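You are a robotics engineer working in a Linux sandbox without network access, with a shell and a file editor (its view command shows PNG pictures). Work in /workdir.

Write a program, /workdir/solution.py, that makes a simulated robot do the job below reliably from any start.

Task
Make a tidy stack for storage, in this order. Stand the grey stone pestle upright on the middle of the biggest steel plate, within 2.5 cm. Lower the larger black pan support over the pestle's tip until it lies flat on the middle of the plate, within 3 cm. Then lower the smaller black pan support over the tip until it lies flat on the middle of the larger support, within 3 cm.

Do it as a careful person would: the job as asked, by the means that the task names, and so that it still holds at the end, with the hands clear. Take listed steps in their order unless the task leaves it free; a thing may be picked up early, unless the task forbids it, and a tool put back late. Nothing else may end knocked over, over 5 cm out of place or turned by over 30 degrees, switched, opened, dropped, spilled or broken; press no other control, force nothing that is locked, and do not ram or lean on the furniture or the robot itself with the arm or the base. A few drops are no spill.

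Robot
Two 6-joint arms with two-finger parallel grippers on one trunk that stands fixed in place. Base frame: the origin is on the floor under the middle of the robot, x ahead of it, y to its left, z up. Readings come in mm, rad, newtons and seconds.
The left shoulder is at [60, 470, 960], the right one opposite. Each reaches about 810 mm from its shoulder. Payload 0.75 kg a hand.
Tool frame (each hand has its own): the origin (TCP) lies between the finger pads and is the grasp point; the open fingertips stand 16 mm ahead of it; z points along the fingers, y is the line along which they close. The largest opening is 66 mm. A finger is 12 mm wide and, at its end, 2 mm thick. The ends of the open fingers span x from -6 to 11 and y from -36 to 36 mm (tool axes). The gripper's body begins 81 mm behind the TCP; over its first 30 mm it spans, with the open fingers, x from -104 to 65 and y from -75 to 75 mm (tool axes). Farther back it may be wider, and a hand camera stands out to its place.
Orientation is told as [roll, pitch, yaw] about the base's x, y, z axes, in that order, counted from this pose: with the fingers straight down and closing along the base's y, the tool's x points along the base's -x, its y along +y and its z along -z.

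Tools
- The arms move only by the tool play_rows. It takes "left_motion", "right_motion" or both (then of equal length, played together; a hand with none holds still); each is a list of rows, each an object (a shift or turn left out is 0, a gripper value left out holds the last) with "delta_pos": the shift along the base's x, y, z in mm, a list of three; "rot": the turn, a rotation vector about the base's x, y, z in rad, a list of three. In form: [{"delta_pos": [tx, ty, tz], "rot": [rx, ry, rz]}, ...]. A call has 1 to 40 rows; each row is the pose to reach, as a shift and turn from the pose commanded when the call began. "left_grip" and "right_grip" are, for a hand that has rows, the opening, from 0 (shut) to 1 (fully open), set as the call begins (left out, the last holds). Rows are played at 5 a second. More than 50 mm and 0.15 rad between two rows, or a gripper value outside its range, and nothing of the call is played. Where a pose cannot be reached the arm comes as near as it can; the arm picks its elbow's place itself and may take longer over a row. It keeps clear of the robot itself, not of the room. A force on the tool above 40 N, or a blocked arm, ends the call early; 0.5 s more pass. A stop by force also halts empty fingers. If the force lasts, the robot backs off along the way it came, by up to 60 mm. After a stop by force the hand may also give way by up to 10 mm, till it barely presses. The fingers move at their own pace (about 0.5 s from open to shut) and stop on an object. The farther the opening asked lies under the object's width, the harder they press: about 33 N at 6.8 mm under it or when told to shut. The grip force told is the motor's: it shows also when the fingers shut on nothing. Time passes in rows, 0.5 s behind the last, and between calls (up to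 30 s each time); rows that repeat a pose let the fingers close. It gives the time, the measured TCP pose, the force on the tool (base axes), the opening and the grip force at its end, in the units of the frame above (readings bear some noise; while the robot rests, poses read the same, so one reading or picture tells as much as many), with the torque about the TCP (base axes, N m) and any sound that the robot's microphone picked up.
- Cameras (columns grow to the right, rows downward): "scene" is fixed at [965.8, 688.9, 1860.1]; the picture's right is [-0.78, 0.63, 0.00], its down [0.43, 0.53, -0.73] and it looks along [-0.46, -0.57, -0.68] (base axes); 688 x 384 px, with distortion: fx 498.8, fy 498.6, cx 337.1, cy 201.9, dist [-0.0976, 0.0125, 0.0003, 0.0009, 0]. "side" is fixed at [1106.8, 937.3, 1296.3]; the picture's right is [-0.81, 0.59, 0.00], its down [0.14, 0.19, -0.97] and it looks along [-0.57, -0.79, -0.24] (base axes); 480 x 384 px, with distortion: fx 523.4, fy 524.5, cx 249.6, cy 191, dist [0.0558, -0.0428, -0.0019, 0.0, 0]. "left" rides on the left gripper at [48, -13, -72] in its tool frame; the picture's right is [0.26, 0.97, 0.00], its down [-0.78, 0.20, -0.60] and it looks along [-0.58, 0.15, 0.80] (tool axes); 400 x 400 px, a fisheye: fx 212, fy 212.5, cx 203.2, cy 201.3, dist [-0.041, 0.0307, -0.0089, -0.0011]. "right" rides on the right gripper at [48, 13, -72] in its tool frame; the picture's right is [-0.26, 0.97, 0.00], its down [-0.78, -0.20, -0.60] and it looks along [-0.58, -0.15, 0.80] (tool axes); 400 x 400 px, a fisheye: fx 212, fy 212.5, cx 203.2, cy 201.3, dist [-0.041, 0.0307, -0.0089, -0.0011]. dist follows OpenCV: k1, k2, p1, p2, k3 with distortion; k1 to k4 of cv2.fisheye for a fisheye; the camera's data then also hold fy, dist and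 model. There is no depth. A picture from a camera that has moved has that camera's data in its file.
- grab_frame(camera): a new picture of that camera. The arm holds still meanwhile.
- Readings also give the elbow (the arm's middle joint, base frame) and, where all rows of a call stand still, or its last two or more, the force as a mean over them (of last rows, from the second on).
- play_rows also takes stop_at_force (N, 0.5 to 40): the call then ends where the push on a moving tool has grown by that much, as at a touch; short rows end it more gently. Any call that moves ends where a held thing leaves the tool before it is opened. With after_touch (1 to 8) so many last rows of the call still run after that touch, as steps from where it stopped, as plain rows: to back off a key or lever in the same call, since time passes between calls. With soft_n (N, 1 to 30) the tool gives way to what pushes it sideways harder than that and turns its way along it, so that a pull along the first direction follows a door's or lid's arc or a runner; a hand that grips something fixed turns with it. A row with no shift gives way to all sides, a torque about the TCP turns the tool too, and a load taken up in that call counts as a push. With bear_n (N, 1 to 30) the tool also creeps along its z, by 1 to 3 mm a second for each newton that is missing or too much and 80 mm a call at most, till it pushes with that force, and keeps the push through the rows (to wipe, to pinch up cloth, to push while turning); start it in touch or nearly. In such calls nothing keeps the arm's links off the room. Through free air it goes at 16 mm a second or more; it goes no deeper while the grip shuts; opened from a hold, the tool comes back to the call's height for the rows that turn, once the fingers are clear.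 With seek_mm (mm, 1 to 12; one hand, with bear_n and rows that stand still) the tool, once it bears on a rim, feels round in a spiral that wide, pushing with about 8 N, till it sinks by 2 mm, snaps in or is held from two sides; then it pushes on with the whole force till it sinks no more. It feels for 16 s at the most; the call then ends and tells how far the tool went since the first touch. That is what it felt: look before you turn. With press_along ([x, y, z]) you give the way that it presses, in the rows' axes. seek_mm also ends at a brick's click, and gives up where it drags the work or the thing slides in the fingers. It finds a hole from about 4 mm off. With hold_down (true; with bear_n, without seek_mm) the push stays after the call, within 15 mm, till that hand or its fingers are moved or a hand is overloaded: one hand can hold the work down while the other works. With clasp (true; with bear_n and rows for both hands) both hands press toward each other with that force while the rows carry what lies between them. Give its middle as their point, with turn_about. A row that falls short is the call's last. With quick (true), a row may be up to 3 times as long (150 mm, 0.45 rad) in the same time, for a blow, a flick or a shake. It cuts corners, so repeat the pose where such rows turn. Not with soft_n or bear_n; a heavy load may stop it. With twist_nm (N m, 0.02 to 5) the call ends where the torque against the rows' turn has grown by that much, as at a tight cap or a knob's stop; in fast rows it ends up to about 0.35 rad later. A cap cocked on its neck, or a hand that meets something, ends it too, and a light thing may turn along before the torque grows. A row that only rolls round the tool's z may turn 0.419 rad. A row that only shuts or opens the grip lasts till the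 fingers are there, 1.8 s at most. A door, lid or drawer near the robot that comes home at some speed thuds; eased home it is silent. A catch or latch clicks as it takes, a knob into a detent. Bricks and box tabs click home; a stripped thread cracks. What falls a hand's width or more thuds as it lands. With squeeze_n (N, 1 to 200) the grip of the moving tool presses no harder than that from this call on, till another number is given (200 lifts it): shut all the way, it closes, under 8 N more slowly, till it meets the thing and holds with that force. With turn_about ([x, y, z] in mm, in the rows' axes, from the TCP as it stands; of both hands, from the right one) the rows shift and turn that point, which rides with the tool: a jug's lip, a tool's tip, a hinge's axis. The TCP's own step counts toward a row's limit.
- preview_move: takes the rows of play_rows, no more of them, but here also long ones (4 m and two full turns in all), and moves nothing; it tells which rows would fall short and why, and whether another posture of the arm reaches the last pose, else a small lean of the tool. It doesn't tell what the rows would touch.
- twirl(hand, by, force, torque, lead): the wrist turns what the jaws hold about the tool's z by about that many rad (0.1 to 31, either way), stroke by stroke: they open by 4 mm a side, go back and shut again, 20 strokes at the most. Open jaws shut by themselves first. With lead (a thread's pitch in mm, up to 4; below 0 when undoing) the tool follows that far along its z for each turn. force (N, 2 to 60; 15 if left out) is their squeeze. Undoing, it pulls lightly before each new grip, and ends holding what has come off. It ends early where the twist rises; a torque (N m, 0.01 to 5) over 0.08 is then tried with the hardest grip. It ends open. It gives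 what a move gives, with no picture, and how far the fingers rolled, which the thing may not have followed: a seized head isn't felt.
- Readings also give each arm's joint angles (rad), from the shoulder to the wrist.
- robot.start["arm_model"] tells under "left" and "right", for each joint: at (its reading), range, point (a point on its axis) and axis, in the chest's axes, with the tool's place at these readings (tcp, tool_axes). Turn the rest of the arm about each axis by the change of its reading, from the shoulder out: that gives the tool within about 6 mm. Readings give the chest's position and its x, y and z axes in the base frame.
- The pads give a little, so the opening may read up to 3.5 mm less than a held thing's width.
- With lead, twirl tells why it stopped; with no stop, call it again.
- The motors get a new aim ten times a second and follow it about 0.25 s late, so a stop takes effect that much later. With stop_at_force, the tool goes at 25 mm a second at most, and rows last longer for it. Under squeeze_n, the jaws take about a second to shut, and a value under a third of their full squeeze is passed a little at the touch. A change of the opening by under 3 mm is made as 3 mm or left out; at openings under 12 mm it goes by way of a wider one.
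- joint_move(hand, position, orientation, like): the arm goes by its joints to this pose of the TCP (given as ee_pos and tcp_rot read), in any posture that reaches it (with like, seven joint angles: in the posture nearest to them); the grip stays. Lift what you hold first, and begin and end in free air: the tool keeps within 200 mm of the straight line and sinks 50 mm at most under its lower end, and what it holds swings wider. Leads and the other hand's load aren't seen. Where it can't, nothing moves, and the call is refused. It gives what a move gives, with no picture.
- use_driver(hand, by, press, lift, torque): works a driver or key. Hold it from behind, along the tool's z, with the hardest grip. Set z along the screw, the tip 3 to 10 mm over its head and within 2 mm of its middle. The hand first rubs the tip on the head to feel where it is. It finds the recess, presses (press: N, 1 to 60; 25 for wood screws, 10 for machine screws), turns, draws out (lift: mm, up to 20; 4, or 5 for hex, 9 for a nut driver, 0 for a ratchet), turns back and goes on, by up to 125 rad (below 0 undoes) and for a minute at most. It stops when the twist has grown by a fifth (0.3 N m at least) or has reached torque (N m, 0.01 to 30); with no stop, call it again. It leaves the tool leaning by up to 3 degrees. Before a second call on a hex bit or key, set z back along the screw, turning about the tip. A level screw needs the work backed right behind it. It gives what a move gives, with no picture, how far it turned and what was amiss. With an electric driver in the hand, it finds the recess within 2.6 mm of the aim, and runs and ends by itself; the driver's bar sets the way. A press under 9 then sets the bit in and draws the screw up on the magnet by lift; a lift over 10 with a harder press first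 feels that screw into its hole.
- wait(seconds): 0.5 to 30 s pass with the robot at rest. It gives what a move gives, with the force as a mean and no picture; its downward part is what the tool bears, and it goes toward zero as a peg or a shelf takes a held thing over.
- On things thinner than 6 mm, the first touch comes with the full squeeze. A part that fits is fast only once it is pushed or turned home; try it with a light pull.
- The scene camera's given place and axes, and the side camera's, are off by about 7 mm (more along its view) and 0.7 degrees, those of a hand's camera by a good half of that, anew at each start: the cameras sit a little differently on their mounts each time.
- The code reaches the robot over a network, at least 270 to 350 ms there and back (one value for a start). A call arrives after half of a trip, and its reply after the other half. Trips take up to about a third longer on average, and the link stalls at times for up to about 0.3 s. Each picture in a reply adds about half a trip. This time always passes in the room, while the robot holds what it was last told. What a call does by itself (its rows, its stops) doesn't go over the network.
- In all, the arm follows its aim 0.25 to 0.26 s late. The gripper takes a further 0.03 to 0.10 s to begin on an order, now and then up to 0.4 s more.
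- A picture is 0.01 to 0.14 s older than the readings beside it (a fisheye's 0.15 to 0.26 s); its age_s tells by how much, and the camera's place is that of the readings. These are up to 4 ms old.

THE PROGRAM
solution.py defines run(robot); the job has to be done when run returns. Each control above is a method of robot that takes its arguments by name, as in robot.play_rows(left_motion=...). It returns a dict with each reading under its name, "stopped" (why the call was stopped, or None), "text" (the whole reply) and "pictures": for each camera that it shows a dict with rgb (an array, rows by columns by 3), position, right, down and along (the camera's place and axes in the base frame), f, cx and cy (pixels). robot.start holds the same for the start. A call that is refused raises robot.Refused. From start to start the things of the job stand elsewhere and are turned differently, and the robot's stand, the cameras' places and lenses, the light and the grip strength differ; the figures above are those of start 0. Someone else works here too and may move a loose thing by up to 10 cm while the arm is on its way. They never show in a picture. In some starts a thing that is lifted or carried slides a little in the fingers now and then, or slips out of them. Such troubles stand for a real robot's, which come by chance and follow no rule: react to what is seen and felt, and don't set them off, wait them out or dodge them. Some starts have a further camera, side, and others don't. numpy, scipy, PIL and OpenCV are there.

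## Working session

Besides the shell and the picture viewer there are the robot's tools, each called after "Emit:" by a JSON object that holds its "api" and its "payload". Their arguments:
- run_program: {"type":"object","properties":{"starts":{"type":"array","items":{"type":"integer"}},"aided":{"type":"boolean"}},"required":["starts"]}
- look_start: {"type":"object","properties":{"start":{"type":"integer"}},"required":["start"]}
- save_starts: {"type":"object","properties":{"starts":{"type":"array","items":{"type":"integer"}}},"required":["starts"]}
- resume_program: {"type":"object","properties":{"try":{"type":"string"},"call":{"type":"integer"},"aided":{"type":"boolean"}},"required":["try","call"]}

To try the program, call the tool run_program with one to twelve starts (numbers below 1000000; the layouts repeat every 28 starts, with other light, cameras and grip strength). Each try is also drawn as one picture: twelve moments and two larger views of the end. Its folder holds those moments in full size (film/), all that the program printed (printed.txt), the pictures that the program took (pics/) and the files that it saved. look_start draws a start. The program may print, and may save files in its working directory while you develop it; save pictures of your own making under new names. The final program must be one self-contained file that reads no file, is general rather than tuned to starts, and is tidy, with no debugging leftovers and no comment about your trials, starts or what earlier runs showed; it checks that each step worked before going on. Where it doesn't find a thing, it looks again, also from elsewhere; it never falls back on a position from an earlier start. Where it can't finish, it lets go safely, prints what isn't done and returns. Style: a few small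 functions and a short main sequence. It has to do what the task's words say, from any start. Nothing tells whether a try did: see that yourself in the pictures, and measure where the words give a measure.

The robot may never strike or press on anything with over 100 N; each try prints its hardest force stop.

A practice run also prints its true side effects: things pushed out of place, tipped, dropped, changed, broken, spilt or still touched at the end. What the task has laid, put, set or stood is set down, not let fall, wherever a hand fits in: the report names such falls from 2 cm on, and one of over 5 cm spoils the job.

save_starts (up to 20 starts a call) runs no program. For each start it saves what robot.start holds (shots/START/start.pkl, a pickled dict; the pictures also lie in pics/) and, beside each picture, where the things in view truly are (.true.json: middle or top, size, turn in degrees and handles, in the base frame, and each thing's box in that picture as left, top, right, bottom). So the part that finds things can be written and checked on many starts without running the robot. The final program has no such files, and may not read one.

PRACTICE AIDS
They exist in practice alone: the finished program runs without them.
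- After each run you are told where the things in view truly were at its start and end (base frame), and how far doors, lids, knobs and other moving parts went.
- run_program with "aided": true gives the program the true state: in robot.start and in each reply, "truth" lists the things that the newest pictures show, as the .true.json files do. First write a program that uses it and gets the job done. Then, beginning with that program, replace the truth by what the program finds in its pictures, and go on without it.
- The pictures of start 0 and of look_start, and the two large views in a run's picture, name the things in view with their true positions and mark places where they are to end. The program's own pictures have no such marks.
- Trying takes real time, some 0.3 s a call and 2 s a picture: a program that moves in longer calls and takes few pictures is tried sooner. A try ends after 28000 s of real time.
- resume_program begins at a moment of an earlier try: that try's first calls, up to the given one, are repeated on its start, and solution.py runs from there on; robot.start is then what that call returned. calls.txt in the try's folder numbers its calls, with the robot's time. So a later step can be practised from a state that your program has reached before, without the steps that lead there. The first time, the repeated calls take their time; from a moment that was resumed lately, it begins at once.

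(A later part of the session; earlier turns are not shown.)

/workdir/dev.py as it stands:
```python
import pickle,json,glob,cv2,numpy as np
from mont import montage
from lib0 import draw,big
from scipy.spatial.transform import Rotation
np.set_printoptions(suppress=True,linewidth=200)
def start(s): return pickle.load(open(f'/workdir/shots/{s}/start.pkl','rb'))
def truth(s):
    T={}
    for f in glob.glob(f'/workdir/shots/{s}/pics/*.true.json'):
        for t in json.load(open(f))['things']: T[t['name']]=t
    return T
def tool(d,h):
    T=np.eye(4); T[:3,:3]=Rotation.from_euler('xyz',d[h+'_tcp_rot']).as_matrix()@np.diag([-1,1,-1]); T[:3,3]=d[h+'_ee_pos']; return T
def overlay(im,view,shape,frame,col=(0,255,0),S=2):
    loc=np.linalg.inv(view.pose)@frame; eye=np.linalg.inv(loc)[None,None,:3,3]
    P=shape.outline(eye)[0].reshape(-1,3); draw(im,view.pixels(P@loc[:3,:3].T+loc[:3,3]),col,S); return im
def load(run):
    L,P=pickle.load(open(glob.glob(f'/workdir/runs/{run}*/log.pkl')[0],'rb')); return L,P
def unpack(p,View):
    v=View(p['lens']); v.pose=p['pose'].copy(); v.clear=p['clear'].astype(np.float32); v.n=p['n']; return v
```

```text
[207] t=467.5 left n=2 d=[-1.9  0.1 -3. ] r=[0.5 0.1 0.1] -> [496.9, -37.1, 933.7] F=[-6.8, 13.4, 5.4] w=9.8 gf=23.4 q=[ 56. -84.  22.  92.]    
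[208] t=469.4 left n=3 d=[0. 0. 0.] r=[0. 0. 0.] -> [495.9, -36.7, 929.4] F=[-4.9, 8.4, 5.4] w=65.9 gf=0.1 q=[ 56. -83.  22.  91.] {'squeeze_n': 200, 'left_grip': 1}   
[209] t=472.2 left n=10 d=[-54.   29.6  48.3] r=[0. 0. 0.] -> [443.7, -9.3, 956.3] F=[11.2, -15.9, -6.2] w=65.9 gf=0.1 q=[ 59. -83.  25.  93.]    
[210] t=474.7 left n=8 d=[  0.    0.  145.8] r=[0. 0. 0.] -> [446.0, -13.5, 1097.3] F=[-0.5, 0.8, -9.0] w=65.9 gf=0.1 q=[ 59. -45.  37.  49.]    
[211] t=478.7 left n=16 d=[-138.7  270.7   24.8] r=[ 33.1  37.3 -24.7] -> [308.2, 257.4, 1145.2] F=[8.3, -8.4, 4.1] w=65.9 gf=0.0 q=[ 37.   6.  93. -22.]    
   [213] locate n=668 [-11.5 -15.2   0.2   0.2  -0.2  -3.1] cam z=339
   [214] locate n=606 [-0.2 -0.1  0.4  0.  -0.  -0. ] cam z=344
      fit plate r=0.41 at [553.9 -47.4 857. ] tilt [0. 0.] yaw -1 moved [-0.1 -1.2 -0.  -0.  -0.   0. ]  | true[558.0, -44.0, 872.0] tilt 0 yaw 90.0 err [-4.1 -3.4 -3. ]
      fit pestle r=0.42 at [554.3 -44.2 861.4] tilt [-0. -0.] yaw 20 moved [ 2.1  2.9  0.   0.   0.  -0. ]  | true[557.0, -44.0, 940.0] tilt 0 yaw 68.0 err [-2.7 -0.2 -2.6]
      fit larger support r=0.39 at [544.5 -52.7 863.3] tilt [-0.  0.] yaw 98 moved [ 0.5  0.1 -0.2 -0.  -0.   0.1]  | true[548.0, -52.0, 882.0] tilt 0 yaw 143.0 err [-3.5 -0.7 -0.2]
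      fit smaller support r=0.29 at [543.  -41.5 895.6] tilt [-0. -0.] yaw -28 moved [-9.1  5.7 -1.9  0.  -0.   1.8]  | true[548.0, -40.0, 914.0] tilt 0 yaw -163.0 err [-5.  -1.5  0.1]
      search smaller support r=0.02 at [529.6 -43.1 862.6] tilt [ 0. -0.] yaw 20   | true[548.0, -40.0, 914.0] tilt 0 yaw -163.0 err [-18.4  -3.1 -32.9]
      fit pestle r=0.43 at [555.2 -46.  859.9] tilt [-0.7  0.2] yaw 20 moved [ 0.9 -1.8 -1.4 -0.2 -0.7 -0.2]  | true[557.0, -44.0, 940.0] tilt 0 yaw 68.0 err [-2.7 -1.7 -4.1]
      fit larger support r=0.40 at [544.3 -52.7 863.2] tilt [ 0.4 -0.2] yaw 98 moved [-0.2  0.1 -0.1  0.2  0.4  0. ]  | true[548.0, -52.0, 882.0] tilt 0 yaw 143.0 err [-3.5 -0.7 -0.3]
      fit smaller support r=0.29 at [542.9 -41.3 895. ] tilt [ 0.4 -0.6] yaw -28 moved [-0.2  0.2 -0.6  0.6  0.4 -0. ]  | true[548.0, -40.0, 914.0] tilt 0 yaw -163.0 err [-5.  -1.5 -0.5]
The stack is complete.
cpu 119.819367183

start 24: the program ran to its end; ended at 293 s after 132 calls; force stops 0; side effects: none; picture: runs/016_start24/film.png
truly, at the start (base frame, mm): stone pestle middle [324.0, 3.0, 936.0], turned 106.0 degrees; steel dinner plate middle [570.0, -40.0, 872.0], turned 90.0 degrees; middle pan support middle [424.0, -424.0, 878.0], turned 143.0 degrees; near pan support middle [365.0, 284.0, 878.0], turned -176.0 degrees; fourth top prep drawer middle [440.0, 115.0, 717.0], slid to 0.0 (shut 0.0, open 290.0); mustard seed tumbler middle [600.0, -440.0, 895.0], turned -90.0 degrees; sweet lime half middle [635.0, 155.0, 878.0], turned -90.0 degrees; spice box lid middle [700.0, -280.0, 932.0], turned -90.0 degrees; fifth top prep drawer middle [440.0, -355.0, 717.0], slid to 0.0 (shut 0.0, open 290.0); sweet lime half middle [645.0, 220.0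, 878.0], turned -90.0 degrees; fruit plate middle [660.0, 185.0, 869.0], turned -90.0 degrees
truly, at the end (base frame, mm): stone pestle middle [572.0, -42.0, 940.0], turned 127.0 degrees; steel dinner plate middle [570.0, -40.0, 872.0], turned 90.0 degrees; middle pan support middle [569.0, -40.0, 882.0], turned -124.0 degrees; near pan support middle [573.0, -39.0, 914.0], turned 106.0 degrees; mustard seed tumbler middle [600.0, -440.0, 895.0], turned -90.0 degrees; sweet lime half middle [645.0, 220.0, 878.0], turned -90.0 degrees; sweet lime half middle [635.0, 155.0, 878.0], turned -90.0 degrees; spice box lid middle [700.0, -280.0, 932.0], turned -90.0 degrees; fifth top prep drawer middle [440.0, -355.0, 717.0], slid to 0.0 (shut 0.0, open 290.0); stone mortar middle [650.0, 440.0, 903.0], turned -90.0 degrees; fruit plate middle [660.0, 185.0, 869.0], turned -90.0 degrees
truly, parts that move: fourth top prep drawer slides from 0 (shut) to 290 (open) mm: 0 at the start, 0 to 0 on the way, 0 at the end; fifth top prep drawer slides from 0 (shut) to 290 (open) mm: 0 at the start, 0 to 0 on the way, 0 at the end; coconut scraper crank turns from 0 (shut) to 360 (open) degrees: 0 at the start, 0 to 0 on the way, 0 at the end; third top prep drawer slides from 0 (shut) to 290 (open) mm: 0 at the start, 0 to 0 on the way, 0 at the end; fourth middle prep drawer slides from 0 (shut) to 290 (open) mm: 0 at the start, 0 to 0 on the way, 0 at the end
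[123] t=275.0 left n=2 d=[-0.7 -1.9  2.3] r=[-0.2 -0.2 -0.2] -> [527.9, -13.7, 931.3] F=[-7.2, 9.9, 2.4] w=9.8 gf=14.4 q=[ 52. -79.  20.  88.]    
[124] t=277.8 left n=3 d=[0. 0. 0.] r=[0. 0. 0.] -> [528.5, -14.4, 932.6] F=[3.2, -3.7, -0.1] w=66.1 gf=0.0 q=[ 52. -80.  20.  90.] {'squeeze_n': 200, 'left_grip': 1}   
[125] t=280.7 left n=10 d=[-54.1  30.8  47. ] r=[0. 0. 0.] -> [476.7, 11.1, 965.4] F=[13.8, -15.8, -6.4] w=66.1 gf=0.0 q=[ 55. -81.  22.  91.]    
[126] t=283.1 left n=8 d=[  0.    0.  138.5] r=[0. 0. 0.] -> [479.0, 8.0, 1097.0] F=[0.1, 2.3, -10.2] w=66.1 gf=0.0 q=[ 55. -41.  35.  47.]    
[127] t=287.3 left n=16 d=[-164.7  265.3   26.9] r=[ 34.   38.  -23.4] -> [314.1, 274.0, 1150.5] F=[8.8, -6.6, 5.0] w=66.1 gf=0.0 q=[ 35.   5.  95. -19.]    
[128] t=288.8 left n=3 d=[  0.2  -0.7 -26.6] r=[ 2.6 -0.2 -0.5] -> [313.6, 274.9, 1124.6] F=[12.5, -8.4, 10.7] w=66.1 gf=0.0 q=[ 36.   3.  92. -19.]    
[129] t=290.2 right n=3 d=[  0.4   1.3 -25.8] r=[-3.   3.6 -0.1] -> [319.5, -273.5, 1127.3] F=[1.6, 0.0, 8.1] w=65.5 gf=0.1 q=[ 35.   4.  92. -17.]    
   [131] locate n=557 [-3.4 -0.8  0.8  1.7 -0.6  1.6] cam z=324
   [132] locate n=524 [ 2.7  2.2 -6.9 -0.6  1.   0.1] cam z=332
      fit plate r=0.47 at [569.1 -42.2 855.3] tilt [0. 0.] yaw 1 moved [-0.1  0.7 -0.5 -0.  -0.  -0. ]  | true[570.0, -40.0, 872.0] tilt 0 yaw 90.0 err [-0.9 -2.2 -4.7]
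      fit pestle r=0.42 at [572.3 -44.  861. ] tilt [-0.  0.] yaw -0 moved [ 1.   0.4  0.5 -0.  -0.  -0. ]  | true[572.0, -42.0, 940.0] tilt 0 yaw 127.0 err [ 0.3 -2.  -3. ]
      fit larger support r=0.43 at [569.3 -43.4 863.9] tilt [-0.  0.] yaw -169 moved [ 0.5 -0.1 -0.4 -0.   0.  -0.2]  | true[569.0, -40.0, 882.0] tilt 0 yaw -124.0 err [ 0.3 -3.4  0.4]
      fit smaller support r=0.33 at [572.5 -42.4 895.5] tilt [-0. -0.] yaw -30 moved [ 1.3  1.9 -2.   0.  -0.   0.2]  | true[573.0, -39.0, 914.0] tilt 0 yaw 106.0 err [-0.5 -3.4  0. ]
      fit pestle r=0.43 at [573.3 -44.2 861.3] tilt [-0.7 -0.1] yaw -0 moved [ 1.  -0.2  0.3  0.1 -0.7  0.1]  | true[572.0, -42.0, 940.0] tilt 0 yaw 127.0 err [ 0.4 -2.3 -2.7]
      fit larger support r=0.43 at [569.3 -43.3 863.8] tilt [ 0.  -0.3] yaw -169 moved [-0.   0.1 -0.   0.3  0.   0. ]  | true[569.0, -40.0, 882.0] tilt 0 yaw -124.0 err [ 0.3 -3.4  0.3]
      fit smaller support r=0.34 at [572.5 -42.1 894.9] tilt [ 0.4 -0. ] yaw -30 moved [-0.   0.3 -0.6  0.   0.4  0.1]  | true[573.0, -39.0, 914.0] tilt 0 yaw 106.0 err [-0.4 -3.1 -0.6]
The stack is complete.
cpu 86.839562707
```

```bash
cd /workdir && python3 summ.py 016 | cut -c1-170 | grep -v "release" ; grep -n "Setback" runs/016_*/printed.txt | cut -c1-140 | awk -F: '{k=$1":"$4; c[k]++} END{for(k in c) print c[k],k}' | sort -k2
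```

```text
== runs/016_start10/log.pkl
  max F*sin(elbow) 18.1
== runs/016_start13/log.pkl
 [16] grip pestle left pad=[  1.5  -0.6 101.2] dh=0 pitch=60 roll=0 w=29.5 gf=23.0
   [17] STOP stopped in row 10 (left hand): the held thing left the tool; the comma {'centre': [504.0, 199.0, 936.0], 'tilt': 1}
 [33] grip pestle left pad=[  0.8  -0.9 100.3] dh=0 pitch=60 roll=-0 w=29.8 gf=23.2
   [34] STOP stopped in row 10 (left hand): the held thing left the tool; the comma {'centre': [503.0, 207.0, 936.0], 'tilt': 1}
  max F*sin(elbow) 19.3
== runs/016_start17/log.pkl
 [16] grip pestle left pad=[  2.3   0.1 101.1] dh=0 pitch=60 roll=0 w=29.4 gf=32.8
 [49] grip larger support right pad=[-52.3  -1.   28.9] dh=-0 pitch=62 roll=0 w=9.6 gf=20.7
 [93] grip smaller support left pad=[-45.9  -0.3  31.4] dh=-0 pitch=62 roll=-0 w=9.9 gf=16.6
   [94] STOP stopped in row 8 (left hand): the held thing left the tool; the comman {'centre': [415.0, 397.0, 878.0], 'tilt': 0}
 [108] grip smaller support left pad=[-45.5  -0.   30.7] dh=0 pitch=62 roll=-0 w=9.6 gf=20.5
   [109] STOP stopped in row 8 (left hand): the held thing left the tool; the comman {'centre': [404.0, 396.0, 878.0], 'tilt': 0}
 [123] grip smaller support left pad=[-45.9   0.3  32.2] dh=0 pitch=62 roll=-0 w=9.9 gf=20.1
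  max F*sin(elbow) 24.5
== runs/016_start18/log.pkl
 [21] grip pestle left pad=[-0.3 -1.8 99.8] dh=0 pitch=60 roll=0 w=29.6 gf=23.3
 [60] grip larger support right pad=[-54.5  -0.1  31.2] dh=-0 pitch=62 roll=-0 w=9.9 gf=14.6
 [101] grip smaller support left pad=[-47.9   0.1  31.7] dh=0 pitch=62 roll=-0 w=9.9 gf=17.8
  max F*sin(elbow) 25.6
== runs/016_start19/log.pkl
 [21] grip pestle left pad=[ -0.7  -0.2 103.8] dh=0 pitch=60 roll=-0 w=29.2 gf=32.9
 [55] grip larger support right pad=[-51.6  -1.   29. ] dh=0 pitch=62 roll=-0 w=9.7 gf=16.8
   [58] STOP stopped in row 8 (right hand): the held thing left the tool; the comma {'centre': [365.0, -335.0, 878.0], 'tilt': 0}
 [71] grip larger support right pad=[-53.4   0.1  31. ] dh=0 pitch=62 roll=0 w=9.7 gf=16.3
 [115] grip smaller support left pad=[-47.1   0.4  29.5] dh=1 pitch=62 roll=1 w=9.7 gf=15.8
  max F*sin(elbow) 26.1
== runs/016_start20/log.pkl
 [21] grip pestle left pad=[  3.1  -1.6 103.8] dh=0 pitch=60 roll=-0 w=28.9 gf=33.4
 [62] grip larger support right pad=[-51.5   1.5  29.7] dh=1 pitch=62 roll=-0 w=9.9 gf=20.0
 [106] grip smaller support left pad=[-45.3   2.4  29.9] dh=0 pitch=62 roll=1 w=9.9 gf=16.3
  max F*sin(elbow) 26.0
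== runs/016_start22/log.pkl
 [23] grip pestle right pad=[-0.7 -0.9 97.3] dh=0 pitch=60 roll=-1 w=29.9 gf=23.6
 [59] grip larger support right pad=[-52.6   1.6  33. ] dh=-0 pitch=62 roll=-0 w=9.8 gf=15.3
 [94] grip larger support right pad=[-51.8   1.4  33. ] dh=0 pitch=62 roll=-0 w=9.8 gf=14.9
 [129] grip larger support right pad=[-54.2   0.8  33.2] dh=0 pitch=62 roll=-0 w=9.8 gf=14.9
 [180] grip smaller support left pad=[-47.2   1.4  32.1] dh=1 pitch=62 roll=-0 w=9.8 gf=15.8
  max F*sin(elbow) 27.0
== runs/016_start24/log.pkl
 [21] grip pestle right pad=[-0.8  0.7 99.4] dh=0 pitch=60 roll=-0 w=29.7 gf=23.1
 [58] grip larger support right pad=[-52.3  -1.4  29.2] dh=0 pitch=62 roll=-0 w=9.8 gf=17.6
 [97] grip smaller support left pad=[-47.9   0.3  30.4] dh=0 pitch=62 roll=-0 w=9.8 gf=14.1
  max F*sin(elbow) 25.3
== runs/016_start5/log.pkl
 [16] grip pestle right pad=[  0.3   0.9 100.2] dh=0 pitch=60 roll=0 w=29.5 gf=21.9
 [57] grip larger support right pad=[-53.1  -0.9  30. ] dh=-0 pitch=62 roll=-0 w=9.8 gf=18.4
 [98] grip smaller support left pad=[-46.3   0.4  31.4] dh=0 pitch=62 roll=0 w=9.8 gf=17.6
  max F*sin(elbow) 26.5
== runs/016_start7/log.pkl
 [18] grip pestle left pad=[  0.   -0.2 100.3] dh=0 pitch=60 roll=0 w=29.5 gf=32.3
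 [55] grip larger support right pad=[-53.3  -0.5  32.9] dh=-0 pitch=62 roll=-0 w=9.7 gf=20.3
   [58] STOP stopped in row 7 (right hand): the held thing left the tool; the comma {'centre': [250.0, -357.0, 62.0], 'tilt': 31}
  max F*sin(elbow) 22.2
== runs/016_start8/log.pkl
 [22] grip pestle left pad=[ 0.2  1.1 99.3] dh=0 pitch=60 roll=0 w=29.3 gf=28.6
 [58] grip larger support right pad=[-52.3   0.7  29. ] dh=0 pitch=62 roll=-0 w=9.7 gf=17.7
 [102] grip smaller support left pad=[-45.9  -0.1  29.2] dh=-0 pitch=62 roll=1 w=9.7 gf=17.8
 [166] grip smaller support left pad=[-47.5  -1.2  31.2] dh=0 pitch=62 roll=-0 w=9.7 gf=18.2
  max F*sin(elbow) 21.5
== runs/016_start9/log.pkl
 [21] grip pestle left pad=[ -0.3   0.5 101.4] dh=0 pitch=60 roll=-0 w=29.4 gf=33.3
 [57] grip larger support right pad=[-50.4   0.4  31.2] dh=0 pitch=62 roll=0 w=9.8 gf=16.7
 [105] grip smaller support left pad=[-48.1   0.1  29.9] dh=-0 pitch=62 roll=-0 w=9.6 gf=19.9
  max F*sin(elbow) 24.9
12 runs/016_start10/printed.txt: the pestle has been moved
2 runs/016_start13/printed.txt: stopped in row 10 (left hand)
6 runs/016_start13/printed.txt: the left hand did not get where it should
4 runs/016_start13/printed.txt: the pestle has been moved
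2 runs/016_start17/printed.txt: stopped in row 8 (left hand)
1 runs/016_start19/printed.txt: stopped in row 8 (right hand)
2 runs/016_start22/printed.txt: the larger support is not seen in the hand
1 runs/016_start7/printed.txt: stopped in row 7 (right hand)
11 runs/016_start7/printed.txt: the larger support is not in sight
7 runs/016_start8/printed.txt: the left hand did not get where it should
```

```bash
cd /workdir && cat p_move.py
```

```text
# ---------------------------------------------------------------- the arms

class Setback(Exception):
    """A step did not work."""


def aim(point, heading, pitch):
    """A tool pose with the fingers pitched from straight down toward the heading."""
    return pose(point, heading * UP) @ pose(turn=(0, 180 - pitch, 0))


def slant(frame):
    """The angle between the frame's z and the vertical."""
    return np.degrees(np.arccos(min(1, abs(frame[2, 2]))))


def pitched(tool, pitch):
    """The tool turned about the line between its pads to that pitch."""
    turn = np.degrees(np.arctan2(-tool[2, 0], -tool[2, 2])) - pitch
    return tool @ pose(PAD, (0, turn, 0)) @ pose(-PAD)


def raised(frame, height):
    return pose(height * UP) @ frame


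def lifted(tool, height):
    """The tool at that height over the counter."""
    return raised(tool, COUNTER + height - tool[2, 3])


def backed(tool, distance):
    return tool @ pose(-distance * UP)


def apart(a, b):
    return norm(a[:2, 3] - b[:2, 3])


class Arm:
    def __init__(self, robot, side):
        self.robot, self.side, self.reply = robot, side, robot.start
        self.sign = 1 if side == "left" else -1
        self.shoulder = np.array([60, 470 * self.sign, 960])
        self.error, self.load, self.hold = np.zeros(6), None, None
        view = View(robot.start["pictures"][side])
        self.mount = inv(fit([view], FINGERS, self.tool(), (4, 4, 4, 0, 0, 0), 4)[0]) @ view.pose

    def read(self, name):
        return self.reply[f"{self.side}_{name}"]

    def tool(self):
        """Where the hand truly is, as far as known."""
        turn = Rotation.from_euler("xyz", self.read("tcp_rot")).as_rotvec(degrees=True)
        return nudge(pose(self.read("ee_pos"), turn) @ aim((0, 0, 0), 0, 0), self.error)

    def holds(self):
        return self.read("grasp_force") > 5 and self.read("width") > 3

    def play(self, changes, **options):
        rows = [{"delta_pos": c[:3].tolist(), "rot": np.radians(c[3:]).tolist()} for c in changes]
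        self.reply = self.robot.play_rows(**{f"{self.side}_motion": rows}, **options)
        if self.reply["stopped"]:
            raise Setback(self.reply["stopped"])

    def move(self, goal, step=35, within=10):
        """Go in a straight line, then make up for what the soft joints fell short."""
        for attempt in range(6):
            change = between(self.tool(), goal)
            miss = max(norm(change[:3]), 2 * norm(change[3:]))
            if miss < within + (0, 0, 0, 1, 3, 12)[attempt]:
                return
            if attempt < 5:
                count = int(min(38, 1.6 * max(norm(change[:3]) / step, norm(change[3:]) / 6)) + 1)
                self.play(np.outer(np.sin(np.r_[1:count + 1, count] * np.pi / 2 / count) ** 2, change))
        raise Setback(f"the {self.side} hand did not get where it should")

    def grip(self, opening, squeeze=200):
        self.play(np.zeros((3 if squeeze == 200 else 7, 6)), squeeze_n=squeeze, **{f"{self.side}_grip": opening})

    def park(self, heading=55):
        self.move(aim((320, 270 * self.sign, COUNTER + 260), -heading * self.sign, 10), within=25)

    def picture(self):
        view = View(self.robot.grab_frame(camera=self.side)["pictures"][self.side])
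        view.pose = self.tool() @ self.mount
        finger = FINGERS.corners - [0, 33 - self.read("width") / 2, 0]
        for sign in (1, -1):
            view.hide(carry(inv(self.mount), finger * [1, sign, 1]))
        return view

    def trust(self, view):
        self.error += between(self.tool(), view.pose @ inv(self.mount))

    def strain(self, tool):
        """How awkward a pose is: 0 if easy, 1 or more near the ends of reach or with a straight wrist."""
        wrist = backed(tool, 200)[:3, 3] - self.shoulder
        reach = norm(wrist)
        slope = np.degrees(np.arcsin(wrist[2] / reach) - np.arccos(min(reach / 606, 1)))
        down, side, _ = tool[:3, 2] @ aim(wrist, bearing(wrist), 90 + slope)[:3, :3]
        bend = np.hypot(max(down, 0), side) + 0.35 * min(down, 0)
        return max(0, (reach - 525) / 25, (225 - reach) / 20, (0.42 - bend) / 0.17) ** 2


# ---------------------------------------------------------------- where things are

class Kitchen:
    def __init__(self, robot):
        self.robot = robot
        self.arms = [Arm(robot, side) for side in ("left", "right")]
        for arm in self.arms:
            arm.park()
        scene = View(robot.grab_frame(camera="scene")["pictures"]["scene"])
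        views = [arm.picture() for arm in self.arms]
        self.chart = make_chart(scene, views)
        self.scene_pose = scene.pose
        for arm, view in zip(self.arms, views):
            arm.trust(view)
        self.places = {}

    def look(self, arm):
        view = arm.picture()
        locate(view, self.chart, (8, 8, 6, 2.5, 2.5, 2.5), 25)
        arm.trust(view)
        return view

    def views(self):
        scene = View(self.robot.grab_frame(camera="scene")["pictures"]["scene"])
        scene.pose = self.scene_pose
        return [scene, *map(self.look, self.arms)]

    def track(self, thing, views):
        """Look for the thing where it was, else nearby, else anywhere; tell whether it was found."""
        found, yaw = [], 5 * isinstance(thing, Support)
        if thing in self.places:
            last = self.places[thing]
            found.append(fit(views, thing, last, (4, 4, 1, 0, 0, yaw)))
            if found[0][1] < SURE:
                found.append(search(views, thing, last[:2, 3], (130, 130)))
        if len(views) > 1 and all(rating < SEEN[thing] for _, rating in found):
            found.append(search(views, thing))
        place, rating = max(found, key=lambda result: result[1])
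        if rating > SEEN[thing]:
            self.places[thing] = place
        return rating > SEEN[thing]

    def unfinished(self):
        """Look at everything; return the things that are not yet stacked, in their order."""
        missing = (PLATE, *ORDER)
        for heading in (55, 20, 85):
            for arm in self.arms:
                arm.park(heading)
            views = self.views()
            missing = [thing for thing in missing if not self.track(thing, views)]
            if not missing:
                return [thing for thing in ORDER if not self.stacked(thing, views)]
        raise Setback(f"the {missing[0].name} is not in sight")

    def stacked(self, thing, views):
        base = self.places[LARGE if thing is SMALL else PLATE]
        place = fit(views, thing, self.places[thing], (2, 2, 3, 3, 3, 2))[0]
        sunk = abs(place[2, 3] - COUNTER - RESTS[thing])
        return apart(place, base) < (20 if thing is PESTLE else 25) and slant(place) < 6 and sunk < 10


# ---------------------------------------------------------------- the job

ORDER = (PESTLE, LARGE, SMALL)
SURE, SEEN = 0.3, {PLATE: 0.2, PESTLE: 0.2, LARGE: 0.15, SMALL: 0.15}
PAD = np.array([0.0, 0.0, 5.0])
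RESTS = {PESTLE: 4, LARGE: 6, SMALL: 37.5}
WIDTHS = {PESTLE: (21, 36), LARGE: (8, 12), SMALL: (8, 12)}
BULK = {PLATE: (135, 24), PESTLE: (35, 156), LARGE: (95, 37), SMALL: (80, 37)}
HAND = np.array([(65, 0, -81), (25, 75, -95), (25, -75, -95), (40, 0, -200)])


def grips(thing):
    """Tool poses in the thing's frame: on the pestle's neck, or on a prong from outside."""
    if thing is PESTLE:
        return [aim(102 * UP, heading, 60) @ pose(-PAD) for heading in range(0, 360, 15)]
    return [aim(31 * UP - (thing.hole + 15) * level(heading), heading, 62) @ pose(-PAD)
            for heading in range(0, 360, 90)]


def crowding(kitchen, thing, tool):
    """How near the hand comes to the other things, or to the clutter at the back of the counter."""
    corners, cost = carry(tool, HAND), (bearing(tool[:3, 2]) / 70) ** 2
    for other, (radius, height) in BULK.items():
        if other is not thing:
            offset = corners - kitchen.places[other][:3, 3]
            gap = np.maximum(norm(offset[:, :2], axis=1) - radius, offset[:, 2] - height).min()
            cost += max(0, 1.5 - gap / 15) ** 2
    return cost


def descent(thing, place, grip):
    """Tool poses from high over a place down to it. A support droops, so the hand leans back with it."""
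    tool, rest = place @ grip, place[2, 3] - COUNTER
    if thing is PESTLE:
        return [raised(tool, rise) for rise in (45, 45, 15, -3)]
    steps = ((72, 265), (72, 210), (72, 150), (72, 100 + rest / 2), (62, 31 + rest))
    return [lifted(pitched(tool, pitch), height) for pitch, height in steps]


def plan(kitchen, thing):
    """The arm, its grip and the thing's goal that are easiest together."""
    places, options = kitchen.places, []
    for arm, grip, heading in itertools.product(kitchen.arms, grips(thing), range(-50, 51, 5)):
        start = places[thing] @ grip
        if start[0, 2] < -0.4:
            continue
        goal = pose((*places[PLATE][:2, 3], COUNTER + RESTS[thing]), (heading - bearing(grip[:3, 2])) * UP)
        first, down = descent(thing, places[thing], grip)[0], descent(thing, goal, grip)
        across = nudge(first, np.outer(np.linspace(0, 1, 5), between(first, down[0])))
        twist = (bearing(goal[:3, 0]) - bearing(places[LARGE][:3, 0])) % 90 - 45
        cost = (arm.strain(start) + max(map(arm.strain, across)) + max(map(arm.strain, down)) + (heading / 70) ** 2
                + crowding(kitchen, thing, start) + (thing is SMALL) * (twist / 22) ** 4)
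        options.append((cost, arm, grip, goal))
    return min(options, key=lambda option: option[0])[1:]


def pick(kitchen, arm, thing, grip):
    """Close in on the thing, looking again at each step, grip it and lift it."""
    tool = kitchen.places[thing] @ grip
    steps = ((110, 75), (55, 0), (0, 0), (0, 0)) if thing is PESTLE else ((40, 170), (25, 45), (0, 0), (0, 0))
    for back, rise in steps:
        arm.move(raised(backed(tool, back), rise), 15 + (back + rise) / 8, 2 + (back + rise) / 15)
        if not kitchen.track(thing, [kitchen.look(arm)]):
            raise Setback(f"the {thing.name} is no longer under the hand")
        last, tool = tool, min((kitchen.places[thing] @ g for g in grips(thing)), key=lambda t: norm(between(t, tool)))
        if apart(last, tool) > 20:
            raise Setback(f"the {thing.name} has been moved")
        if back == 0 and norm(between(tool, arm.tool())[:3]) < 3:
            break
    arm.grip(0, 200 if thing is PESTLE else 18)
    if not WIDTHS[thing][0] < arm.read("width") < WIDTHS[thing][1]:
        raise Setback(f"the fingers missed the {thing.name}")
    arm.load, arm.hold = thing, inv(kitchen.places[thing]) @ arm.tool()
    if thing is PESTLE:
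        arm.move(raised(arm.tool(), 75), 15)
    else:
        arm.move(raised(arm.tool(), 115), 18, 30)
        arm.grip(0)
        arm.move(descent(thing, kitchen.places[thing], arm.hold)[0], 22)


def check_hold(arm, views):
    """Measure how the load sits in the hand: it may have swung or slid between the pads."""
    slides = (0, 8, 16, 24) if arm.load is PESTLE else (0,)
    holds = [raised(hold, slide) for slide in slides
             for hold in (arm.hold, *(pitched(arm.hold, pitch) for pitch in range(40, 112, 2)))]
    guesses = arm.tool() @ inv(holds)
    held, rating = fit(views, arm.load, guesses[np.argmax(rate(views, arm.load, guesses, 2.5))], (3, 3, 4, 3, 3, 3))
    if rating < 0.12 or not arm.holds():
        raise Setback(f"the {arm.load.name} is not seen in the hand")
    arm.hold = inv(held) @ arm.tool()


def put(kitchen, arm, thing, goal):
    """Carry the thing over its goal and lower it in steps, aiming anew before each."""
    base = PLATE if thing is PESTLE else PESTLE
    for step in range(len(descent(thing, goal, arm.hold))):
        views = kitchen.views()
        check_hold(arm, views)
        if not kitchen.track(base, views):
            raise Setback(f"the {base.name} is not in sight")
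        goal[:2, 3] = kitchen.places[base][:2, 3]
        arm.move(descent(thing, goal, arm.hold)[step], 12 if step else 22, 3 if step else 8)
    kitchen.places[thing], arm.load = goal, None


def let_go(kitchen, arm):
    """Put back what the hand still carries, open it and draw it clear."""
    if arm.load and arm.holds():
        way = descent(arm.load, kitchen.places[arm.load], arm.hold)
        for tool in (lifted(arm.tool(), way[0][2, 3] - COUNTER + 15), *way):
            arm.move(tool, 15, 5)
    arm.load = None
    if arm.read("width") < 60:
        arm.grip(1)
    if arm.tool()[2, 3] < COUNTER + 200:
        arm.move(raised(backed(arm.tool(), 70), 15), 15, 30)
        arm.move(lifted(arm.tool(), 240), within=30)


def run(robot):
    kitchen, todo = Kitchen(robot), ORDER
    for attempts_left in range(12, -1, -1):
        try:
            for arm in kitchen.arms:
                let_go(kitchen, arm)
            todo = kitchen.unfinished()
            if not (todo and attempts_left):
                break
            arm, grip, goal = plan(kitchen, todo[0])
            pick(kitchen, arm, todo[0], grip)
            put(kitchen, arm, todo[0], goal)
        except (Setback, robot.Refused) as setback:
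            print("Setback:", setback)
    print("Not done: " + ", ".join(thing.name for thing in todo) if todo else "The stack is complete.")
```

```bash
cd /workdir && cat p_see.py
```

```text
"""Stand the pestle on the big steel plate and lower both pan supports over it.

Things are found by fitting their outlines to the pictures. The arms' readings are
degrees off, so each hand picture is first located on the counter's speckle.
Lengths are in mm, angles in degrees, poses are 4x4 matrices in the base frame.
"""
import itertools

import cv2
import numpy as np
from numpy.linalg import inv, norm
from scipy.optimize import least_squares
from scipy.spatial.transform import Rotation

COUNTER = 860.0
CELL = 2.0
GRID = np.stack(np.broadcast_arrays(*np.ogrid[260:860:CELL, -700:800:CELL], COUNTER), -1)
UP = np.array([0.0, 0.0, 1.0])
RANDOM = np.random.default_rng(0)


# ---------------------------------------------------------------- geometry

def unit(v):
    return v / (norm(v, axis=-1, keepdims=True) + 1e-9)


def level(heading):
    angle = np.radians(heading)
    return np.stack([np.cos(angle), np.sin(angle), 0 * angle], -1)


def bearing(v):
    return np.degrees(np.arctan2(v[1], v[0]))


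def pose(shift=(0, 0, 0), turn=(0, 0, 0)):
    """Poses from shifts and rotation vectors."""
    shift, turn = np.broadcast_arrays(np.array(shift, float), np.array(turn, float))
    result = np.zeros(shift.shape[:-1] + (4, 4))
    result[..., :3, :3] = Rotation.from_rotvec(turn.copy(), degrees=True).as_matrix()
    result[..., :3, 3], result[..., 3, 3] = shift, 1
    return result


def nudge(frame, change):
    """The frame shifted by change[:3] and turned in place by change[3:]."""
    moved = pose(turn=change[..., 3:]) @ frame
    moved[..., :3, 3] = frame[..., :3, 3] + change[..., :3]
    return moved


def between(start, goal):
    """The change that nudges start to goal."""
    turn = Rotation.from_matrix(goal[:3, :3] @ start[:3, :3].T).as_rotvec(degrees=True)
    return np.r_[goal[:3, 3] - start[:3, 3], turn]


def carry(frame, points):
    return points @ np.swapaxes(frame[..., :3, :3], -1, -2) + frame[..., None, :3, 3]


def dots(corners, count):
    """Evenly spaced points on a polyline."""
    corners = np.array(corners, float)
    run = np.r_[0, np.cumsum(norm(np.diff(corners, axis=0), axis=1))]
    spots = (np.arange(count) + 0.5) * run[-1] / count
    return np.stack([np.interp(spots, run, column) for column in corners.T], -1)


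# ---------------------------------------------------------------- shapes

def squash(v, scale):
    return v / (np.abs(v) + scale)


class Smooth:
    """A thing of even colour: steady along the inside of its outline, different outside."""

    def evidence(self, inner, outer, seen):
        own = (np.roll(inner, 1, 1) + np.roll(inner, -1, 1)) / 2
        rim, body = (squash(np.abs(side - own).mean(-1), 0.15) for side in (outer, inner))
        return ((rim - body) * seen).sum(1)


class Pestle(Smooth):
    name = "pestle"
    radii, heights = np.array([(11, 0), (17.5, 5), (21, 15), (16.8, 70), (12.5, 119),
                               (15.4, 141), (12.5, 148), (7, 152)]).T

    def outline(self, eye):
        side = unit(np.cross(eye, UP))
        rungs = np.linspace(20, 138, 22)[:, None]
        flank = np.interp(rungs, self.heights, self.radii) * side
        sweep = np.linspace(0, np.pi, 12)[:, None]
        points, normals = [], []
        for sign, end in ((1, self.heights > 135), (-1, self.heights < 20)):
            r, z = self.radii[end], self.heights[end]
            rise = unit(np.cross(z.mean() * UP - eye, side))
            out = sign * (np.cos(sweep) * side + np.sin(sweep) * rise)
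            flat = unit(out * [1, 1, 0])
            far = np.argmax((out * flat).sum(-1, keepdims=True) * r + out[..., 2:] * z, -1)[..., None]
            points += [(rungs * UP + sign * flank)[:, ::sign], r[far] * flat + z[far] * UP]
            normals += [sign * unit(flank), out]
        return np.hstack(points), np.hstack(normals)


class Plate(Smooth):
    name = "plate"

    def outline(self, eye):
        out = level(np.arange(0, 360, 3.0))
        return 135 * out + 24 * UP, out


class Fingers(Smooth):
    """The open fingers in the tool frame."""
    edges = (([(-21.3, 38.2, -47.3), (-2.4, 34.1, 15.1)], (-1, 0, 0), 20),
             ([(8.5, 35.3, 15.1), (18.8, 48.6, -28.5)], (1, 0.5, 0), 14),
             ([(0.7, 35.5, -6.7), (-14.8, 39.7, -50.4)], (1, 0, 0), 10))
    corners = np.array([(-4, 32, 18), (10, 32, 18), (10, 37, 18), (-25, 36, -52), (21, 49, -28),
                        (26, 38, -52), (26, 62, -52), (-20, 38, -78), (24, 75, -78)])

    def outline(self, eye):
        points = np.vstack([dots(line, count) for line, _, count in self.edges])
        normals = np.vstack([[out] * count for _, out, count in self.edges])
        return (np.vstack([part, part * [1, -1, 1]]) for part in (points, normals))


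class Support:
    """A black wire ring with four prongs that rise from it and point inward."""

    def __init__(self, name, radius, hole):
        self.name, self.hole = name, hole
        bend = [(radius, 0), (radius + 4.3, 22), (radius + 1, 30), (radius - 7, 33), (hole, 33)]
        wires = [dots(radius * level(22.5 * np.arange(17)) + 8.5 * UP, 48)]
        wires += [dots([r * level(a) + z * UP for r, z in bend], 12) for a in (0, 90, 180, 270)]
        self.core = np.vstack(wires)
        self.course = np.vstack([np.gradient(wire, axis=0) for wire in wires])

    def outline(self, eye):
        side = unit(np.cross(self.course, self.core - eye))
        return np.hstack([self.core + 3.1 * side, self.core - 3.1 * side]), np.hstack([side, -side])

    def evidence(self, inner, outer, seen):
        a, b = np.split(squash((outer - inner).mean(-1), 0.3) * seen, 2, 1)
        return ((a + b) / 2 + np.minimum(a, b)).sum(1)


PESTLE, PLATE, FINGERS = Pestle(), Plate(), Fingers()
LARGE, SMALL = Support("larger support", 90, 38), Support("smaller support", 75, 32)


# ---------------------------------------------------------------- pictures

def sample(image, pixels):
    return cv2.remap(image, pixels, None, cv2.INTER_LINEAR)


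class View:
    """A picture with its camera's pose."""

    def __init__(self, picture):
        self.lens = picture
        axes = Rotation.from_matrix(np.array([picture[k] for k in ("right", "down", "along")]).T)
        self.pose = pose(picture["position"], axes.as_rotvec(degrees=True))
        self.tone = np.log(picture["rgb"].astype(np.float32) + 10)
        self.blurred = {}
        self.clear = np.pad(np.ones(np.subtract(self.tone.shape[:2], 6), np.float32), 3)
        if picture["model"] == "fisheye":
            row, column = np.indices(self.clear.shape)
            self.clear *= np.hypot(column - picture["cx"], row - picture["cy"]) < picture["f"]

    def pixels(self, points):
        """Where points of the camera's frame show in the picture."""
        x, y, z = np.moveaxis(points.astype(np.float32), -1, 0)
        lens, k = self.lens, [float(v) for v in self.lens["dist"]]
        if lens["model"] == "fisheye":
            r = np.hypot(x, y) + 1e-6
            angle = np.minimum(np.arctan2(r, z), 1.5)
            q = angle * angle
            scale = angle * (1 + q * (k[0] + q * (k[1] + q * (k[2] + q * k[3])))) / r
            u, v = x * scale, y * scale
        else:
            x, y = x / np.maximum(z, 1), y / np.maximum(z, 1)
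            q = np.minimum(x * x + y * y, 1.5)
            scale = 1 + q * (k[0] + q * (k[1] + q * k[4])) + 2 * k[2] * y + 2 * k[3] * x
            u, v = x * scale + k[3] * q, y * scale + k[2] * q
        return np.stack([lens["f"] * u + lens["cx"], lens["fy"] * v + lens["cy"]], -1).astype(np.float32)

    def hide(self, points):
        """Ignore what lies behind a convex body, given by its corners in the camera's frame."""
        cv2.fillConvexPoly(self.clear, cv2.convexHull(self.pixels(points).astype(np.int32)), 0)

    def match(self, shape, frames, gap):
        """Evidence for the shape at each frame, and how much of its outline is in sight."""
        if gap not in self.blurred:
            self.blurred[gap] = cv2.GaussianBlur(self.tone, (0, 0), gap / 2)
        local = inv(self.pose) @ frames
        points, normals = shape.outline(inv(local)[:, None, :3, 3])
        edge = self.pixels(carry(local, points))
        step = gap * unit(self.pixels(carry(local, points + normals)) - edge)
        inner, outer = sample(self.blurred[gap], edge - step), sample(self.blurred[gap], edge + step)
        seen = sample(self.clear, edge)
        return shape.evidence(inner, outer, seen) / seen.shape[1], seen.mean(1)

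    def speckle(self):
        """The counter's pattern as seen from straight above, zero where it is out of sight."""
        pixels = self.pixels(carry(inv(self.pose), GRID))
        top = sample(cv2.GaussianBlur(self.tone.mean(2), (0, 0), 0.6), pixels)
        fine = cv2.GaussianBlur(top, (0, 0), 0.8) - cv2.GaussianBlur(top, (0, 0), 3)
        fine /= np.sqrt(cv2.GaussianBlur(fine * fine, (0, 0), 4)) + 0.01
        return fine * cv2.erode(sample(self.clear, pixels), np.ones((5, 5)))


def rate(views, shape, frames, gap=1.2):
    """How well the shape fits at each frame: about 0.5 where it is, near 0 elsewhere."""
    evidence, seen = np.sum([view.match(shape, frames, gap) for view in views], 0)
    return evidence / (0.7 * seen + 0.3 * len(views))


def climb(score, start, spread):
    """Cross-entropy search for a nearby maximum."""
    mean, cover = start, np.diag(spread ** 2)
    for _ in range(12):
        tries = RANDOM.multivariate_normal(mean, cover, 120)
        best = tries[np.argsort(-score(tries))[:15]]
        cover = 0.4 * cover + 0.6 * (best - mean).T @ (best - mean) / len(best)
        mean = best.mean(0)
    return mean


def fit(views, shape, guess, spread, restarts=3):
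    """The shape's best pose near the guess, and its rating."""
    spread, results = np.array(spread) + 1e-3, []

    def score(changes, gap):
        return rate(views, shape, nudge(guess, changes), gap) - 0.003 * ((changes / spread) ** 2).sum(1)

    for coarse in (2.0, 3.5, 2.5, 5.0)[:restarts]:
        rough = climb(lambda changes: score(changes, coarse), np.zeros(6), spread)
        results.append(climb(lambda changes: score(changes, 1.2), rough, 0.3 * spread))
    best = nudge(guess, results[np.argmax(score(np.array(results), 1.2))])
    return best, rate(views, shape, best[None])[0]


def search(views, shape, middle=(530, 40), extent=(270, 660)):
    """The best place for the shape standing on an area of the counter, and its rating."""
    step = 6 if extent[1] > 200 else 3
    x, y = np.mgrid[-extent[0]:extent[0]:step, -extent[1]:extent[1]:step].reshape(2, -1)
    yaws = RANDOM.uniform(0, 90, len(x)) * isinstance(shape, Support)
    frames = pose(np.c_[x + middle[0], y + middle[1], 0 * x + COUNTER], np.outer(yaws, UP))
    ratings = np.concatenate([rate(views, shape, part, 2.5) for part in np.array_split(frames, 20)])
    found = []
    for _ in range(6):
        k = np.argmax(ratings)
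        ratings[np.hypot(x - x[k], y - y[k]) < 2.5 * step] = -1
        frame = fit(views, shape, frames[k], (4, 4, 1, 0, 0, 0), 1)[0]
        if isinstance(shape, Support):
            turned = frame @ pose(turn=np.outer(np.arange(0, 90, 2), UP))
            frame = turned[np.argmax(rate(views, shape, turned, 2.0))]
        found.append(fit(views, shape, frame, (2, 2, 1, 0, 0, 2), 1))
    return max(found, key=lambda result: result[1])


# ---------------------------------------------------------------- the counter as a map

def ground(camera, rays):
    """Where rays of the camera's frame meet the counter."""
    rays = rays @ camera[:3, :3].T
    return camera[:2, 3] + rays[:, :2] * (COUNTER - camera[2, 3]) / np.minimum(rays[:, 2:], -1e-3)


def peak(a, b, c):
    return (a - c) / (2 * (a - 2 * b + c) - 1e-9)


def patches(view, chart, reach, half=10):
    """Patches of the view that match one place on the chart: their rays, places and weights."""
    top, padded, found = view.speckle(), np.pad(chart, reach), []
    near = norm(GRID - view.pose[:3, 3], axis=-1) < 4.5 * (view.pose[2, 3] - COUNTER)
    usable = near & (cv2.blur(np.float32(top != 0), (2 * half, 2 * half)) > 0.8)
    for i, j in itertools.product(*(range(half, size - half, 7) for size in top.shape)):
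        if usable[i, j]:
            area = padded[i - half:i + half + 2 * reach, j - half:j + half + 2 * reach]
            like = cv2.matchTemplate(area, top[i - half:i + half, j - half:j + half], cv2.TM_CCORR_NORMED)
            _, best, _, (b, a) = cv2.minMaxLoc(like)
            lead = best - cv2.circle(like.copy(), (b, a), 3, 0, -1).max()
            if best > 0.45 and lead > (0.06 if reach > 10 else 0.2) and 0 < min(a, b) and max(a, b) < 2 * reach:
                shift = [a - reach + peak(*like[a - 1:a + 2, b]), b - reach + peak(*like[a, b - 1:b + 2]), 0]
                found.append([*GRID[i, j], *(GRID[i, j] + CELL * np.array(shift)), lead])
    found = np.reshape(found, (-1, 7))
    return carry(inv(view.pose), found[:, :3]), found[:, 3:6], found[:, 6]


def consensus(misses, spread, weights):
    """The change that most patches agree on, tried from random triples of them."""
    miss = misses(np.zeros(6))
    slope = np.stack([(misses(0.01 * e) - miss) / 0.01 for e in np.eye(6)], -1)
    steps = []
    for few in RANDOM.choice(len(miss), (300, 3), p=weights ** 2 / np.sum(weights ** 2)):
        system = np.vstack([*slope[few], np.diag(1 / spread)])
        steps.append(np.linalg.lstsq(system, np.r_[-miss[few].ravel(), np.zeros(6)], rcond=None)[0])
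    return max(steps, key=lambda s: weights @ np.exp(-((miss + slope @ s) ** 2).sum(1) / 24))


def locate(view, chart, spread, reach):
    """Correct the view's pose by the chart; return the patches that agree with the result."""
    guess, spread = view.pose, np.array(spread, float)
    for cells in (reach, 6, 6):
        rays, places, weights = patches(view, chart, cells)
        if len(rays) < 6:
            view.pose = guess
            return rays[:0], places[:0]

        def misses(c):
            return ground(nudge(guess, c), rays) - places[:, :2]

        start = consensus(misses, spread, weights) if cells == reach else between(guess, view.pose)
        change = least_squares(lambda c: np.r_[(misses(c) * weights[:, None]).ravel(), 0.5 * c / spread],
                               start, loss="cauchy", f_scale=0.5).x
        view.pose = nudge(guess, change)
    good = norm(misses(change), axis=1) < 2
    if good.sum() < max(20, 0.6 * len(good)):
        view.pose, good = guess, good & False
    return rays[good], places[good]


def make_chart(scene, views):
    """Bring the scene view and the hands' views into agreement and chart the counter from them."""
    guesses = np.array([view.pose for view in [scene, *views]])
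    spreads = np.array([(8, 8, 8, 0.7, 0.7, 0.7)] + [(6, 6, 6, 3, 3, 3)] * len(views))
    links = [locate(view, scene.speckle(), (30, 30, 10, 4, 4, 4), 45) for view in views]
    links = [(rays, carry(inv(scene.pose), places)) for rays, places in links]

    def misses(x):
        cameras = nudge(guesses, x.reshape(-1, 6))
        gaps = [ground(camera, own) - ground(cameras[0], other) for camera, (own, other) in zip(cameras[1:], links)]
        return np.r_[np.vstack(gaps).ravel(), x / spreads.ravel()]

    changes = least_squares(misses, np.zeros(spreads.size)).x.reshape(-1, 6)
    chart = np.zeros(GRID.shape[:2], np.float32)
    for view, camera in zip([scene, *views], nudge(guesses, changes)):
        view.pose = camera
        chart = np.where(chart != 0, chart, view.speckle())
    return chart
```

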